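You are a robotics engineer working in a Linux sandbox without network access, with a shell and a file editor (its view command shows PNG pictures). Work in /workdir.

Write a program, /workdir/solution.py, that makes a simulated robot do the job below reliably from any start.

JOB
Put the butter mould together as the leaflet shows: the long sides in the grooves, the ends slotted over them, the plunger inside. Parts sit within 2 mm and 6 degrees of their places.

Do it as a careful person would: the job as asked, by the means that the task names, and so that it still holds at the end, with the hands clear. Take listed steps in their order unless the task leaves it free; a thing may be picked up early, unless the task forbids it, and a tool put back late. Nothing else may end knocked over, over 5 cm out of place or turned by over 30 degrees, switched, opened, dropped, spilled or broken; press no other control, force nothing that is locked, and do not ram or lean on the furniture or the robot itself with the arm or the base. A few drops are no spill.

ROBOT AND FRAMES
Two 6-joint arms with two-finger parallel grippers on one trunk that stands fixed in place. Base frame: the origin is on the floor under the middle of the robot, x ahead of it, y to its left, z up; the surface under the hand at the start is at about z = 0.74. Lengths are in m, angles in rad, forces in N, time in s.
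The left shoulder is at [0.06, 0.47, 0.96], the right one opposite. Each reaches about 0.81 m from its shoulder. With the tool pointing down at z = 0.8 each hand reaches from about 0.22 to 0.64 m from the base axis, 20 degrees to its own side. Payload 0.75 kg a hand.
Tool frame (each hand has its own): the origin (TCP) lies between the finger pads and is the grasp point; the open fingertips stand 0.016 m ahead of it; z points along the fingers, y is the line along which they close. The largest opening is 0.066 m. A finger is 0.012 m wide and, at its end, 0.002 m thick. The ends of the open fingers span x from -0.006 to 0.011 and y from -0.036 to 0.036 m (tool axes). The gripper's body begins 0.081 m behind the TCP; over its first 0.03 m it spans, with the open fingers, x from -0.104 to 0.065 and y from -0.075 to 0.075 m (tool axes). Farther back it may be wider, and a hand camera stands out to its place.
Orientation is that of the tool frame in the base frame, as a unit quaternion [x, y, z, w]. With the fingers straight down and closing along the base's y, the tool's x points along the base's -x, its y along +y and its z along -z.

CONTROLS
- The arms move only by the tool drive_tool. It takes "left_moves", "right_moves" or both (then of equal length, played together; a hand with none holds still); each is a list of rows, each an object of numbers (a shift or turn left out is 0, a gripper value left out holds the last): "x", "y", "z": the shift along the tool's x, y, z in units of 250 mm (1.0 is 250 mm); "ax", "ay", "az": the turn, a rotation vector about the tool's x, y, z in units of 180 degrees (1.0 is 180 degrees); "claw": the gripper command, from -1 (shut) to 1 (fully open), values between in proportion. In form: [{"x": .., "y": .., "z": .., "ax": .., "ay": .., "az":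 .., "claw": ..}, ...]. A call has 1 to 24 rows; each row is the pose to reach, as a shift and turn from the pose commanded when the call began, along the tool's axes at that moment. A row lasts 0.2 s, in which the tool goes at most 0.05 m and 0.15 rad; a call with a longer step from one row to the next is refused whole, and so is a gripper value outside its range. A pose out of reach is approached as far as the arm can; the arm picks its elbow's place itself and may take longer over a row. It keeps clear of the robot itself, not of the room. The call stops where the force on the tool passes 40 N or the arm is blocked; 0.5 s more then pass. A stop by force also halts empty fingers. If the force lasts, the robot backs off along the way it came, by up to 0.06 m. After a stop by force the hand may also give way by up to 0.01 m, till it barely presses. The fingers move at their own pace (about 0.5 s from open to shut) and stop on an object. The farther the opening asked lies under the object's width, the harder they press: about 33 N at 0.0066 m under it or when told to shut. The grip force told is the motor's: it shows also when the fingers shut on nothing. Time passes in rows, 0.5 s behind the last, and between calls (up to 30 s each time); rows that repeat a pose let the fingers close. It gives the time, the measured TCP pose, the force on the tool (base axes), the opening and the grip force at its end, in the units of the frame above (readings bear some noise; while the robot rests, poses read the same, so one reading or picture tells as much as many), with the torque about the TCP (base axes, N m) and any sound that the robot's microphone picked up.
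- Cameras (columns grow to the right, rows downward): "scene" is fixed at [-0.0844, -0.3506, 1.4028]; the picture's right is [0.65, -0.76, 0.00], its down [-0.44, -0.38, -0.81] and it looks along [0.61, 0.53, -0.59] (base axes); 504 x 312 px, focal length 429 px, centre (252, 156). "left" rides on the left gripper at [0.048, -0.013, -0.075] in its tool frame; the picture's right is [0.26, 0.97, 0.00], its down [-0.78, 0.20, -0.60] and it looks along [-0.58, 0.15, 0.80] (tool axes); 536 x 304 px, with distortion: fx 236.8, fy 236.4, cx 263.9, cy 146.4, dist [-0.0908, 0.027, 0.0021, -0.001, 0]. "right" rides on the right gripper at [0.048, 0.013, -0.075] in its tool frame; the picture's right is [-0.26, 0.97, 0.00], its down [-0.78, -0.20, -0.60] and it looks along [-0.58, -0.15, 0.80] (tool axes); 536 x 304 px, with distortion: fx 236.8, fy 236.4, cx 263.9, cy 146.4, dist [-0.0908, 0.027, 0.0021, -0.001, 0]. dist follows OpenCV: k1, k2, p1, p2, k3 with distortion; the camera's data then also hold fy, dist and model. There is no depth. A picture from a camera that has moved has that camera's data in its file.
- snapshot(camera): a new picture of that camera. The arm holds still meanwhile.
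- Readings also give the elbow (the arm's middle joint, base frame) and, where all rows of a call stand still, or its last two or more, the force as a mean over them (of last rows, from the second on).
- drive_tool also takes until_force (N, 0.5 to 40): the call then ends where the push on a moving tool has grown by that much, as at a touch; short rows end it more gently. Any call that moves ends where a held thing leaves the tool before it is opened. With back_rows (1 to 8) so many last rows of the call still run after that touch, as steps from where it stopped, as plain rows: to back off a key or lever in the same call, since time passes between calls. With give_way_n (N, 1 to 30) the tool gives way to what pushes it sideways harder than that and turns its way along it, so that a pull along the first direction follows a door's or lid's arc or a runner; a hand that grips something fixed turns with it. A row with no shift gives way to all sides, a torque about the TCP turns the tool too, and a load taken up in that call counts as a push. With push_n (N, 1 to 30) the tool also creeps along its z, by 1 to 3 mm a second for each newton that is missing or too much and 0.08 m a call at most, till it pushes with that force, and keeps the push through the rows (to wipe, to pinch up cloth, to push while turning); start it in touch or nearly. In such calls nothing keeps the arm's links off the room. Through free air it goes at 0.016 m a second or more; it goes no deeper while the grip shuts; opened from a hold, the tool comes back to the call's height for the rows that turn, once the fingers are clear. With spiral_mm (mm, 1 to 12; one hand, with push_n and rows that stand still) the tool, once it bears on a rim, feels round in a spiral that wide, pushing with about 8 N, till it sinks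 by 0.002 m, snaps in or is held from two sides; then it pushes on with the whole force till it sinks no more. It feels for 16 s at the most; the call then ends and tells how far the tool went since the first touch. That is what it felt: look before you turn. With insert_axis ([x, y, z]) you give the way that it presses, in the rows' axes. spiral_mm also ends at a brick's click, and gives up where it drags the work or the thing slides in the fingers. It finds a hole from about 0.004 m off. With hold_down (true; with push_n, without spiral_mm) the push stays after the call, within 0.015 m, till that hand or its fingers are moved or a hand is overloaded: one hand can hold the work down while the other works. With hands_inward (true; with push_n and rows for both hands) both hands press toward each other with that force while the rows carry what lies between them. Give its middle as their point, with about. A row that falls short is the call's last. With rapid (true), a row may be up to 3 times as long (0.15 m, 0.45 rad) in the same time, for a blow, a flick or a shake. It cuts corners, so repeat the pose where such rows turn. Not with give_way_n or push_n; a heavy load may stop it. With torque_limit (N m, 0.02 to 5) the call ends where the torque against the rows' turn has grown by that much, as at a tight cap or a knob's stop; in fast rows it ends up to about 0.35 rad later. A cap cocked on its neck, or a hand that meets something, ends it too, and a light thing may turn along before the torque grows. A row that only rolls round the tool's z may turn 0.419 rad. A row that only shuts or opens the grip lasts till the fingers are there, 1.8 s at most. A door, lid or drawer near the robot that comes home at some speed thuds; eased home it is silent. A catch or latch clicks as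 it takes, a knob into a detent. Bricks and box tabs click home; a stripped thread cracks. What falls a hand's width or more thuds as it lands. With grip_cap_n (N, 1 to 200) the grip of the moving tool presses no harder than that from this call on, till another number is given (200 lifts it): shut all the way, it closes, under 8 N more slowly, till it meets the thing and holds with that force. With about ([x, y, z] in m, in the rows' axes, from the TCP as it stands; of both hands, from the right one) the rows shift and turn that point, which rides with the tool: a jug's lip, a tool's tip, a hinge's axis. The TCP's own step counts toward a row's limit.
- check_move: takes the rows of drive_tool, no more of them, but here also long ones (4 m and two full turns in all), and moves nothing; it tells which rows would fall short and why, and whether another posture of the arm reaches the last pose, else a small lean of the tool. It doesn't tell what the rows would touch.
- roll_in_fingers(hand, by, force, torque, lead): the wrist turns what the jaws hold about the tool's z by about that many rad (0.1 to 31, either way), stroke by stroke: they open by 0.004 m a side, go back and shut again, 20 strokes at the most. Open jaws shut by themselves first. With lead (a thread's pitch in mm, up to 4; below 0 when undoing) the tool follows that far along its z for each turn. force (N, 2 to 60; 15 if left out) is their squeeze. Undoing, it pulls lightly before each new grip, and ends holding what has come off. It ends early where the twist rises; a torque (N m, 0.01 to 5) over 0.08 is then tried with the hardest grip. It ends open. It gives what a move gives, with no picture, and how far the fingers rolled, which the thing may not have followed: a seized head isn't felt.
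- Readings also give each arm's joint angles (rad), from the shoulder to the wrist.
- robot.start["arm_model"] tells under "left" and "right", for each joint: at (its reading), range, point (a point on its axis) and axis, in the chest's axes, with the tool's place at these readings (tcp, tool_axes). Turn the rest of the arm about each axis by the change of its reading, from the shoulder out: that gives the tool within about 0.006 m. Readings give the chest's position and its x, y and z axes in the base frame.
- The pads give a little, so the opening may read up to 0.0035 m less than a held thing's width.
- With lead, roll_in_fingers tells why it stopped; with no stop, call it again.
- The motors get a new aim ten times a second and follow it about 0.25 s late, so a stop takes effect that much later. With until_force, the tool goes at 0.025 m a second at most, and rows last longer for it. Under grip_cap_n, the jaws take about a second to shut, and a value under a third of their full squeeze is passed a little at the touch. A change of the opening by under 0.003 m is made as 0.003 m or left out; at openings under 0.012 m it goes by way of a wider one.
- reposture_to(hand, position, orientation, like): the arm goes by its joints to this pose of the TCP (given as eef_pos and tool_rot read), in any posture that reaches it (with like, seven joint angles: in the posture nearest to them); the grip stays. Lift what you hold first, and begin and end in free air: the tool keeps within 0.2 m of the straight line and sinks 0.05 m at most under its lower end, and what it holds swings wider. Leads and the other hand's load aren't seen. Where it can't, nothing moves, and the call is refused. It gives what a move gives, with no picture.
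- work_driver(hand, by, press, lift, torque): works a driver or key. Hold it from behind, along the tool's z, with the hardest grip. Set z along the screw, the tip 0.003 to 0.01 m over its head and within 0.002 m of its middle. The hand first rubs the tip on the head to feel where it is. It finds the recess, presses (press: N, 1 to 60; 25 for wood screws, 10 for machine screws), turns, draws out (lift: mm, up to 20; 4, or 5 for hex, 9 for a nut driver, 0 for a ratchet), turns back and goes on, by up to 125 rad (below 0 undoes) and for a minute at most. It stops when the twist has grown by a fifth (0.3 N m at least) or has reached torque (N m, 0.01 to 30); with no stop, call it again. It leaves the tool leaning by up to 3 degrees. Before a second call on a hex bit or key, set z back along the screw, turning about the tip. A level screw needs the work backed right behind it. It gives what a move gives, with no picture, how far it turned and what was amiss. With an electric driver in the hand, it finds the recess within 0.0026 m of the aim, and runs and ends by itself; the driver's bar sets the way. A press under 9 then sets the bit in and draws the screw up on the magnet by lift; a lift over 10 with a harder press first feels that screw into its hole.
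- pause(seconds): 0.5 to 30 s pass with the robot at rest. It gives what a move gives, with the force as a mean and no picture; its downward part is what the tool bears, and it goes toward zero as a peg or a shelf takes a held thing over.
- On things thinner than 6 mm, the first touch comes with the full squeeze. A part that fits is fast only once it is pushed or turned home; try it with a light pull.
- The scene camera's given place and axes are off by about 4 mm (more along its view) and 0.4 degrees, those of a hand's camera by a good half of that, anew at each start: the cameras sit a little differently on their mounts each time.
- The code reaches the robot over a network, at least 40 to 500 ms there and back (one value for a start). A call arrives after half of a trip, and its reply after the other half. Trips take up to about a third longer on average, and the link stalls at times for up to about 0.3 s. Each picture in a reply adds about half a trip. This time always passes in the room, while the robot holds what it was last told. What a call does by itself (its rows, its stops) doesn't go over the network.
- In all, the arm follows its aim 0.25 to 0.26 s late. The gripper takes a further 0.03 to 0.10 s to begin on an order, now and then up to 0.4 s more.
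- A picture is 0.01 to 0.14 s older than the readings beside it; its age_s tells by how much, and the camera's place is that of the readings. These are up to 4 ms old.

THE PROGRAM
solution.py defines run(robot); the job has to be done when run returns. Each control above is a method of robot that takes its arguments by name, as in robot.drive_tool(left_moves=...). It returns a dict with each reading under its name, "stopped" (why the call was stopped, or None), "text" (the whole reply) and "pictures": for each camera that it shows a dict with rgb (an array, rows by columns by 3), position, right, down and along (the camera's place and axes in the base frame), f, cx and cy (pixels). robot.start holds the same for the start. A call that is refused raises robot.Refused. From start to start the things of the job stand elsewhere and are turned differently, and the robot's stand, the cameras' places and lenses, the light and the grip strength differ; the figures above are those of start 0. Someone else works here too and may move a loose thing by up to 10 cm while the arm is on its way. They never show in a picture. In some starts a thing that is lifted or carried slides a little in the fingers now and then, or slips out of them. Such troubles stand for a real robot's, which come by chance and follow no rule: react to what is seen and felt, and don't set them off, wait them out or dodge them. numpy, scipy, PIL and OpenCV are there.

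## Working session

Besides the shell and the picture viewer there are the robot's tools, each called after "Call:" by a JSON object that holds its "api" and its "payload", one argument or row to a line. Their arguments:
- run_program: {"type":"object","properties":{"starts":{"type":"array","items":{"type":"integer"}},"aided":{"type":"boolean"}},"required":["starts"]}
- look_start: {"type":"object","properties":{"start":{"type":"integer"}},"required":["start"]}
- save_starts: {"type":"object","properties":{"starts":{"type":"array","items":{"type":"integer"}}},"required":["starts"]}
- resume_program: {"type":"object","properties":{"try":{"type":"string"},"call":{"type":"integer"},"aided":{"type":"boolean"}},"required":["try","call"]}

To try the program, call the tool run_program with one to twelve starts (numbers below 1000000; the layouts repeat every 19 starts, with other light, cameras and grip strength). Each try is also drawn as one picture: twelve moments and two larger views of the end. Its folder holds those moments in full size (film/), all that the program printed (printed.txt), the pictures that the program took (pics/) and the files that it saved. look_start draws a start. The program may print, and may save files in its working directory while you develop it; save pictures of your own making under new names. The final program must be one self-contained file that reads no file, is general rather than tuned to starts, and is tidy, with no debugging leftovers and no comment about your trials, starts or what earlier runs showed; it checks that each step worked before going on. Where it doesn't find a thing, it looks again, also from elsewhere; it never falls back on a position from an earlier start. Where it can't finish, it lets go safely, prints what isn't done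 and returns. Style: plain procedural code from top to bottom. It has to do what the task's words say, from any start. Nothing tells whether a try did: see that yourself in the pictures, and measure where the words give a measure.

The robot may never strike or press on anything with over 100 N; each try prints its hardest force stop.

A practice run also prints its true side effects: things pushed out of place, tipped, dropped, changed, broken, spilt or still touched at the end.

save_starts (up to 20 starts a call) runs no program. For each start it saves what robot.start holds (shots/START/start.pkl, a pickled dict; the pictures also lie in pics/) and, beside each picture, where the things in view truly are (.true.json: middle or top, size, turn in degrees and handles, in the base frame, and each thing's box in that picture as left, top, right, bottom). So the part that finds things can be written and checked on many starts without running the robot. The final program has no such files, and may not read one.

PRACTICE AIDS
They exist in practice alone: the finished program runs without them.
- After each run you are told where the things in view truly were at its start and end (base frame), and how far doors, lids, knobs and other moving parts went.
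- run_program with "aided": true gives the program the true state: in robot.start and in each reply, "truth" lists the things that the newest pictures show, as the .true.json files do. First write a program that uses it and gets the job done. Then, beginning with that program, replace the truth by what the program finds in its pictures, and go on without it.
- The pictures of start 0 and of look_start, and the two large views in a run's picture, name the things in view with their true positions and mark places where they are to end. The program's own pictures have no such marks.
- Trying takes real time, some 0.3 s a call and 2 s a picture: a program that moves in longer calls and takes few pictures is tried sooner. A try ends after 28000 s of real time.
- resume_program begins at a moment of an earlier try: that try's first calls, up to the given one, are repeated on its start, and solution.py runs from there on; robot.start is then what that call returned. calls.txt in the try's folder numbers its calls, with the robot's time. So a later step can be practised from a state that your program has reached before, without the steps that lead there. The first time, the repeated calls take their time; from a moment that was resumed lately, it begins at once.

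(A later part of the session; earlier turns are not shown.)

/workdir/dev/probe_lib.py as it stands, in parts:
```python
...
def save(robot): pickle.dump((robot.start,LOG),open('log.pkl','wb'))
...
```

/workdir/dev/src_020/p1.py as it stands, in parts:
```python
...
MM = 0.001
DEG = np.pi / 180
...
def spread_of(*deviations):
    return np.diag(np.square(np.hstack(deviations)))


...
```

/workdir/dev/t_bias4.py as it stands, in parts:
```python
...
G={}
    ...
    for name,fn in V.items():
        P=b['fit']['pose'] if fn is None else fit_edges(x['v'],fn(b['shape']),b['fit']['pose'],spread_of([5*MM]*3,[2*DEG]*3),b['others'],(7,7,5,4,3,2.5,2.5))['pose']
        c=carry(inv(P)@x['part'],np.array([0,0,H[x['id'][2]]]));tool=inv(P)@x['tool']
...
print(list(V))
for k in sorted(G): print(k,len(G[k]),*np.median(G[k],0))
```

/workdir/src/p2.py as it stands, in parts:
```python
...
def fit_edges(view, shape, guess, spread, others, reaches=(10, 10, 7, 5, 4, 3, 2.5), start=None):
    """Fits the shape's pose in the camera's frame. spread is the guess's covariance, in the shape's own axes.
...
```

```bash
cd /workdir; python - <<'EOF'
import pickle,glob,re,numpy as np
for d in sorted(glob.glob('runs/0[12][0-9]_start*')):
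    try: txt=open(d+'/dbg.txt').read();L=pickle.load(open(d+'/log.pkl','rb'))
    except Exception: continue
    E={}
    for m in re.finditer(r'p(\d+) INSPECT (end|long) (\d) \[.*?\] \[(.*?)\|',txt): E.setdefault((m[2],int(m[1])),[]).append([float(x) for x in m[4].split()])
    se=[abs(v[0][0]-v[1][0]) for (k,n),v in E.items() if k=='end' and len(v)==2][:4];sl=[abs(v[0][1]-v[1][1]) for (k,n),v in E.items() if k=='long' and len(v)==2][:4]
    te=set();tl=set()
    for e in L:
        T=e.get('truth') or []
        a=[t['centre'] for t in T if t['name']=='short mould end' and t['foot_top_z'][0]==.762];b=[t['centre'] for t in T if t['name']=='long mould side' and t['foot_top_z'][0]==.755]
        if len(a)==2: te.add(round(np.linalg.norm(np.subtract(*a)[:2])*1e3,1))
        if len(b)==2: tl.add(round(np.linalg.norm(np.subtract(*b)[:2])*1e3,1))
    if se or sl: print(d[5:],'ends seen',np.round(se,1),'true',np.array(sorted(te)),'| longs seen',np.round(sl,1),'true',np.array(sorted(tl)))
EOF
cat dev/geo.py | head -40
```

```text
019_start0 ends seen [] true [] | longs seen [67.] true []
019_start1 ends seen [110.9 110.9] true [] | longs seen [66.7 66.6 66.3 66.5] true []
019_start2 ends seen [110.4 110.4] true [] | longs seen [66.2 66.3 66.  66.6] true []
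019_start3 ends seen [] true [] | longs seen [67.2] true []
019_start4 ends seen [] true [] | longs seen [66.8] true []
019_start5 ends seen [] true [] | longs seen [66.5] true []
020_start0 ends seen [111.4 111.  111.5 111.2] true [] | longs seen [66.3 66.5 66.6 66.5] true []
020_start11 ends seen [111.  109.7] true [] | longs seen [67.7 67.2 67.  66.9] true []
020_start17 ends seen [110.5 109.9 110.  109.7] true [] | longs seen [66.4 66.8 66.6 68.1] true []
020_start4 ends seen [111.2 110.7 111.1 109.3] true [] | longs seen [67.  66.8 66.8 67.1] true []
020_start5 ends seen [110.9 110.5 110.2 110.2] true [] | longs seen [66.8 66.5 66.3 66.3] true []
022_start0 ends seen [110.7 110.4 110.6] true [109.4 109.9 110.5] | longs seen [66.9 66.5 66.5 66.7] true [65.5 66.  66.4 66.9]
022_start11 ends seen [111.  111.2 111.4 111.5] true [109.4 109.9 110.8] | longs seen [66.8 66.5 66.5 66.7] true [65.  65.5 65.9 66.4 66.7]
022_start17 ends seen [110.7 110.7 111.  111.1] true [109.4 110.3 111.2] | longs seen [66.5 66.6 66.7 67. ] true [65.6 65.9 66.3 66.5 66.9]
022_start3 ends seen [] true [] | longs seen [66.8 66.4] true [65.8 65.9 66.5 67.2]
022_start6 ends seen [] true [] | longs seen [66.9 66.3 66.2 66.2] true [66.  66.9]
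"per-edge residuals in mm: geo.py kind rundir..."
import sys,pickle
exec(open('/workdir/src/p1.py').read()+open('/workdir/src/p2.py').read())
np.set_printoptions(linewidth=200,suppress=True,precision=2)
def feats(kind,P,T):
    x,y,z=P.T*1e3;sx,sy=np.sign(x),np.sign(y);o=np.zeros(len(P));ax,ay=abs(x),abs(y)
    X=lambda m,s:np.c_[m*s,o,o];Y=lambda m,s:np.c_[o,m*s,o];Z=lambda m:np.c_[o,o,m*1.]
    if kind=='base':
        g=(ax<90)&(ay<60)
        return dict(ghalf=X(g&(abs(T[:,1])>.9),sx),gy=Y(g,sy),gw=Y(g,sy*np.sign(ay-33.5)),grow=X(~g,sx)+Y(~g,sy),bottom=Z(z<1))
    if kind=='plunger': return dict(hx=X(ax>49,sx),hy=Y(ay>27,sy),bottom=Z(z<1))
    b=(ax<45.1)&(z<20.1)&((abs(ay-28)>5.1)|(abs(T[:,1])>.9))&((abs(ax-45)<.1)|(ay>49.9));w=~b
    nx=55 if kind=='long' else 33.5;n=w&(abs(ax-nx)<7.5)&(abs(T[:,0])<.9);top=z.max()
    d=dict(bx=X(b,sx),by=Y(b,sy),btop=Z(b&(z>19)),ry=Y(w,sy),th=Y(w,sy*np.sign(ay-28)),nx=X(n,sx),nw=X(n&(abs(abs(ax-nx)-5.55)<.05),sx*np.sign(ax-nx)),top=Z(w&(z>top-.1)))
    fl=top-26.8 if kind=='long' else 8+25.8
    d['floor']=Z(w&(abs(z-(top-26.8 if kind=='long' else 8+26.8))<.05)&(abs(T[:,2])<.1))
    return d
kind=sys.argv[1];A=[];B=[];N=0
for r in sys.argv[2:]:
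  for e in pickle.load(open(r+'/log.pkl','rb')):
    if 'fingers' not in e: continue
    for f in e['fits'][-1:]:
        sh=f['shape'];ext=sh['points'].max(0);k={(95,22):'base',(75,68):'long',(56,61):'end',(50,10):'plunger'}.get((round(ext[0]*1e3+.01),round(ext[2]*1e3)))
        if k!=kind or f['fit']['match']<.85: continue
        v=make_view(e['picture']);hide_fingers(v,*e['fingers']);P=f['fit']['pose'];ch,change,w=visible_edges(v,sh,P,f['others'])
        L=sh['points'][ch].astype(float);T=sh['tangents'][ch];pts=carry(P,L);px=project(v,pts);n,_=edge_normals(v,pts,T@P[:3,:3].T)
        off,clear=match_edges(v,px,n,change,2.5)
        pull=np.c_[n,-(n*pts[:,:2]).sum(1)/pts[:,2]]*v['focal']/pts[:,2:]@P[:3,:3]
        F=feats(kind,L,T);J=np.c_[pull,np.cross(L,pull)];G=np.array([(pull*d).sum(1)*1e-3 for d in F.values()]).T
        W=np.sqrt(w*clear/(1+(off/.8)**2))[:,None];J=J*W;Q=np.eye(len(J))-J@np.linalg.pinv(J)
        A.append(Q@(G*W));B.append(Q@(off*W[:,0]));N+=1
A=np.vstack(A);B=np.hstack(B);H=A.T@A+np.eye(A.shape[1])*.3;s=np.linalg.solve(H,A.T@B)
print(kind,N,{k:'%.2f+-%.2f'%(a,b) for k,a,b in zip(F,s,.4*np.sqrt(np.diag(inv(H))))},'rms',B.std(),(B-A@s).std())
```

```bash
cd /workdir; python - <<'EOF'
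s=open('dev/t_bias4.py').read()
a=s.index("V={");b=s.index("G={}")
s=s[:a]+'''def inset(sh,d,gy,dz=0,dl=0):
    s={k:v.copy() for k,v in sh.items()}
    for A in (s['points'],s['boxes'].reshape(-1,3)):
        x,y,z=A.T.copy();slab=(abs(x)>.0949)|(abs(y)>.0674)
        A[:,0]-=np.sign(x)*(d*(abs(x)>.0949)+dl*(~slab)*(abs(x)>.0735)*(z>.0225));A[:,1]-=np.sign(y)*(d*(abs(y)>.0674)+gy*(~slab)*(abs(y)>.026)*(abs(y)<.042));A[:,2]+=dz*(z>.04)
    return s
V={'free':lambda s:s,'.6/.35':lambda s:inset(s,.0006,.00035,0,.0003),'.9/.45':lambda s:inset(s,.0009,.00045,0,.0005),'.9/.45/+.2':lambda s:inset(s,.0009,.00045,.0002,.0005),'1.3/.5':lambda s:inset(s,.0013,.0005,0,.0008)}
'''+s[b:]
s=s.replace("P=b['fit']['pose'] if fn is None else fit_edges(x['v'],fn(b['shape']),b['fit']['pose'],spread_of([5*MM]*3,[2*DEG]*3),b['others'],(7,7,5,4,3,2.5,2.5))['pose']","F=fit_edges(x['v'],fn(b['shape']),b['fit']['pose'],spread_of([5*MM]*3,[2*DEG]*3),b['others'],(7,7,5,4,3,2.5,2.5));P=F['pose'];M.setdefault(name,[]).append(F['match'])").replace("G={}","G={};M={}")
s=s.replace("for k in sorted(G): print(k,len(G[k]),*np.median(G[k],0))","""for k in sorted({k[:2] for k in G}):
    A=np.array([np.median(G[j],0) for j in G if j[:2]==k]);print(k[0],int(k[1]),len(A),*A.mean(0))
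print({k:'%.3f'%np.mean(v) for k,v in M.items()})""")
open('dev/t_bias5.py','w').write(s)
EOF
python dev/t_bias5.py
```

```text
['free', '.6/.35', '.9/.45', '.9/.45/+.2', '1.3/.5']
end -1 3 [-0.6  0.4 -1.2] [-0.2  0.8 -0.8] [-0.1  1.  -0.6] [-0.1  1.  -0.8] [-0.   1.4 -0.4]
end 1 5 [ 0.4  1.6  0.2] [ 0.7  0.5  0.5] [ 0.9  0.3  0.7] [ 0.9  0.2  0.5] [ 1.  0.  1.]
long -1 5 [ 0.2 -1.5 -0.4] [ 0.5 -1.   0.4] [ 0.6 -0.7  0.7] [ 0.6 -0.6  0.6] [ 0.8 -0.2  1. ]
long 1 5 [ 0.3  0.8 -0.9] [ 1.   0.7  0. ] [ 1.2  0.5  0.4] [ 1.2  0.5  0.3] [ 1.4  0.3  0.8]
plunger 0 3 [-0.  -0.1 -1.1] [ 0.3 -0.1 -0.5] [ 0.5  0.2 -0. ] [ 0.4  0.2 -0. ] [ 0.4  0.6  0.8]
{'free': '0.937', '.6/.35': '0.952', '.9/.45': '0.949', '.9/.45/+.2': '0.947', '1.3/.5': '0.928'}
```

```bash
cd /workdir; python dev/ov.py runs/022_start6 2 1.3 50 50r 52 30
```

```text
(no output)
```

View /workdir/dev/z1.png

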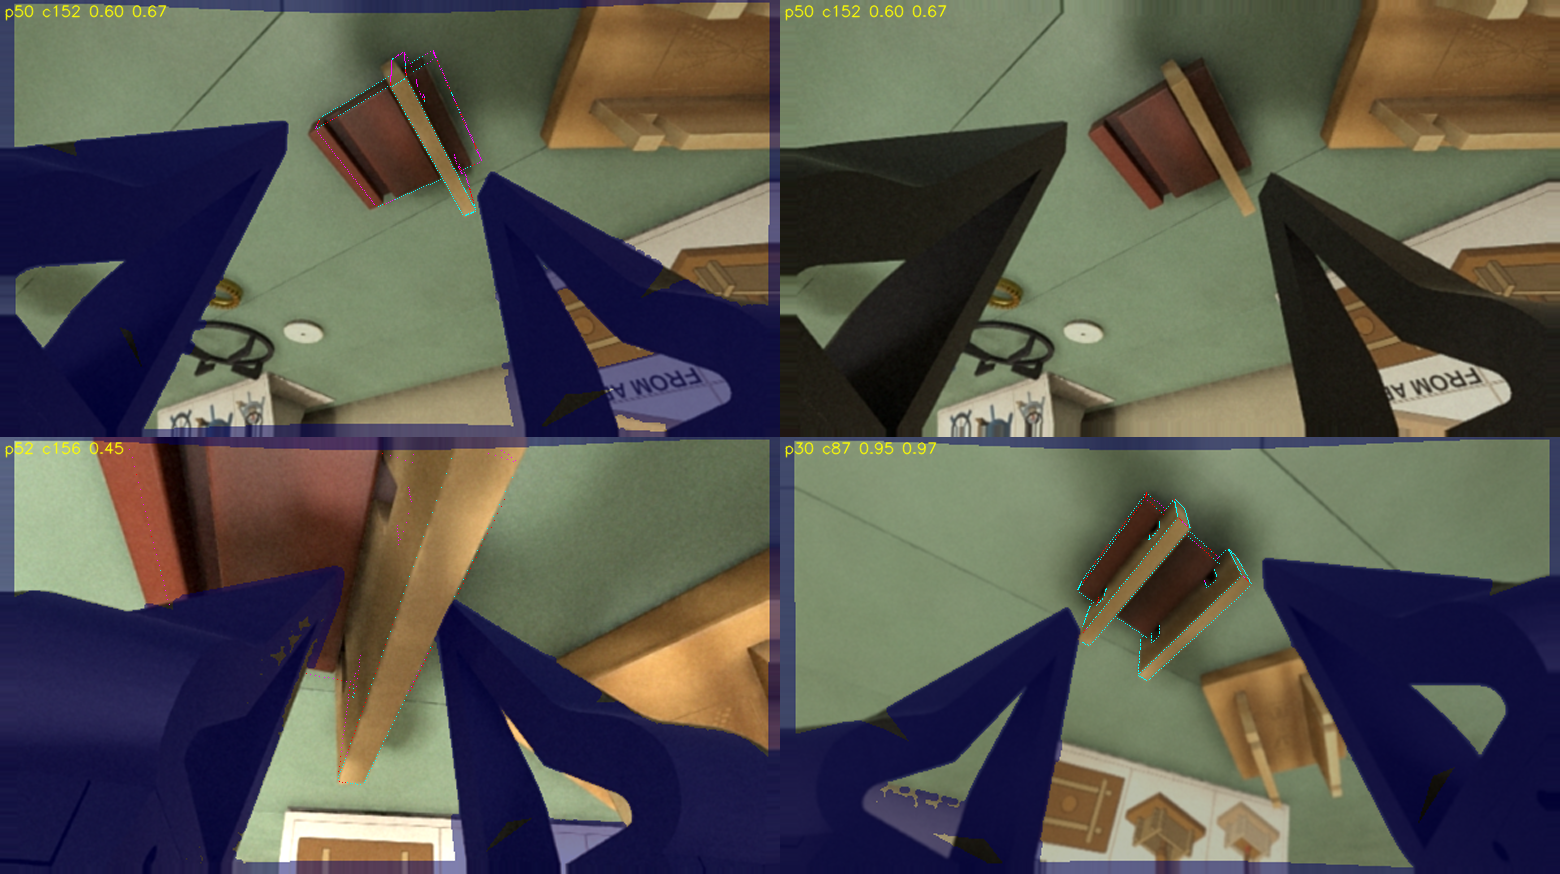

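```bash
cd /workdir; ls runs/022_start4 runs/022_start4/film; tail -8 runs/022_start4/dbg.txt | cut -c1-200; tail -12 runs/022_start3/dbg.txt | cut -c1-200
```

```text
runs/022_start4:
calls.txt
dbg.txt
film
film.png
log.pkl
pics
printed.txt
solution.py
state.pkl

runs/022_start4/film:
00_0s.png
01_8s.png
02_10s.png
03_16s.png
04_21s.png
05_27s.png
06_32s.png
07_38s.png
08_47s.png
09_53s.png
10_59s.png
11_59s.png
c24 p8 sight left long rack ok fits 1 m0.93 s309 z0.8 moved [-0.7 -0.0 0.0 | -0.00 -0.00 -0.06]
c27 p9 part long 2 ok e0.92 s119 moved [0.6 0.0 0.3 | 0.01 -0.31 0.05] true-est [  5. -10.   0.] tilt 1
c27 p9 CHECKPOINT fit_in long 2
c28 p9 STOP stopped in row 4 (left hand): the held thing left the tool; the commanded pose is now the measured one [0.536, 0.5096, 0.9138] [0.106, -0.2056, 1.0006]
c28 p9 TROUBLE the left arm was stopped: stopped in row 4 (left hand): the held thing left the tool; the commanded pose is now the measured one
c28 p9 CHECKPOINT recover
c29 p9 left offsets [-0.12 -0.46  0.55  3.01  0.61  1.64] mount [ 0.17 -1.21  0.13 -0.09 -0.06 -0.01]
c29 p9 right offsets [0. 0. 0. 0. 0. 0.] mount [-1.5  2.   0.   0.   0.   0. ]
c186 p58 sight right end rack ok fits 1 m0.91 s81 z0.4 moved [-0.4 -0.2 -0.0 | -0.00 0.00 -0.18]
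c193 p59 sight right end rack ok fits 1 m0.97 s120 z0.5 moved [0.3 -0.1 0.0 | 0.00 -0.00 -0.28]
c193 p59 part end 1 ok e0.98 s93 moved [-0.0 0.2 0.1 | 0.31 -0.01 -0.03] true-est [ 0.  4. -0.] tilt 0
c195 p60 sight right end rack ok fits 1 m0.97 s102 z0.7 moved [-0.4 0.3 0.0 | 0.00 0.00 -0.35]
c197 p61 sight right end rack ok fits 2 m0.87 s120 z1.7 moved [1.0 0.1 0.0 | -0.00 0.00 0.17]
c199 p62 sight right end rack ok fits 2 m0.87 s113 z0.6 moved [0.3 -0.2 0.0 | -0.00 0.00 -0.01]
c202 p63 part end 1 ok e0.89 s62 moved [0.2 -0.0 0.6 | -0.01 -0.25 0.05] true-est [-0.  5.  0.] tilt 1
c204 p63 STOP stopped in row 4 (right hand): the held thing left the tool; the commanded pose is now the measured one [0.115, 0.2051, 1.0044] [0.3029, -0.0471, 0.8757]
c204 p63 TROUBLE the right arm was stopped: stopped in row 4 (right hand): the held thing left the tool; the commanded pose is now the measured one
c204 p63 CHECKPOINT recover
c209 p63 left offsets [ 1.04 -0.77  1.26 -3.93 -1.22 -1.74] mount [-1.93 -0.23  2.85  0.24  0.05  0.11]
c209 p63 right offsets [ 0.43  0.23 -0.14 -2.26  0.45  1.33] mount [-1.48  1.13 -0.77 -0.06 -0.12 -0.1 ]
```

```bash
cd /workdir
python - <<'EOF'
import pickle
S=pickle.load(open('shots/0/start.pkl','rb'))
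m=S['arm_model']['left']
for j in (m['joints'] if isinstance(m,dict) and 'joints' in m else m): print(j)
EOF
python - <<'EOF'
from PIL import Image
import glob
a=Image.open(sorted(glob.glob('/workdir/runs/022_start4/film/*'))[-1]);print(a.size)
Image.open('/workdir/runs/022_start4/film.png').convert('RGB').save('/workdir/dev/z2.png');print(Image.open('/workdir/dev/z2.png').size)
EOF
```

```text
at
range
point
axis
slides
tcp
tool_axes
(640, 400)
(1280, 1000)
```

View /workdir/runs/022_start4/film/11_59s.png

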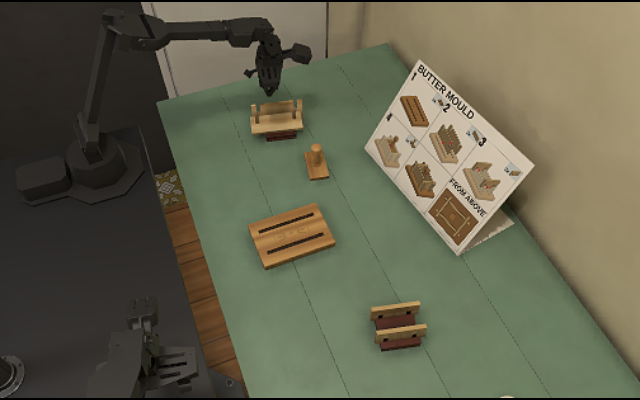

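```bash
cd /workdir && wc -l src/*.py dev/*.py && cat dev/build.sh
```

```text
   174 src/p1.py
   294 src/p2.py
   425 src/p3.py
   224 src/p4.py
   283 src/p5.py
    24 dev/an1.py
    24 dev/an2.py
    29 dev/an3.py
    30 dev/cal0.py
    28 dev/cal1.py
    28 dev/col.py
    88 dev/dbg.py
    34 dev/e1.py
    29 dev/e2.py
    21 dev/e3.py
    40 dev/e4.py
    46 dev/e5.py
    18 dev/e6.py
    19 dev/e7.py
    12 dev/e8.py
    25 dev/fing.py
    56 dev/fing2.py
    33 dev/geo.py
    28 dev/knob.py
    28 dev/ov.py
   296 dev/p2x.py
    48 dev/probe_lib.py
    13 dev/sheet.py
    12 dev/sum.py
    16 dev/t1.py
    24 dev/t_bias.py
    18 dev/t_bias2.py
    25 dev/t_bias3.py
    21 dev/t_bias4.py
    29 dev/t_bias5.py
    25 dev/t_bundle.py
    14 dev/t_fit.py
    20 dev/t_hold.py
    12 dev/t_mount.py
    17 dev/t_ncc.py
     9 dev/t_q.py
    19 dev/t_scene.py
    23 dev/t_slide.py
    32 dev/t_track.py
     7 dev/t_zoom.py
   112 dev/v0.py
    10 dev/z.py
  2842 total
#!/bin/sh
# build.sh [final | testfile]
cd /workdir
if [ "$1" = final ]; then cat src/p1.py src/p2.py src/p3.py src/p4.py src/p5.py > solution.py
else cat src/p1.py src/p2.py src/p3.py src/p4.py src/p5.py $1 dev/dbg.py > solution.py; fi
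python -c "compile(open('solution.py').read(),'s','exec')" && wc -l solution.py
```

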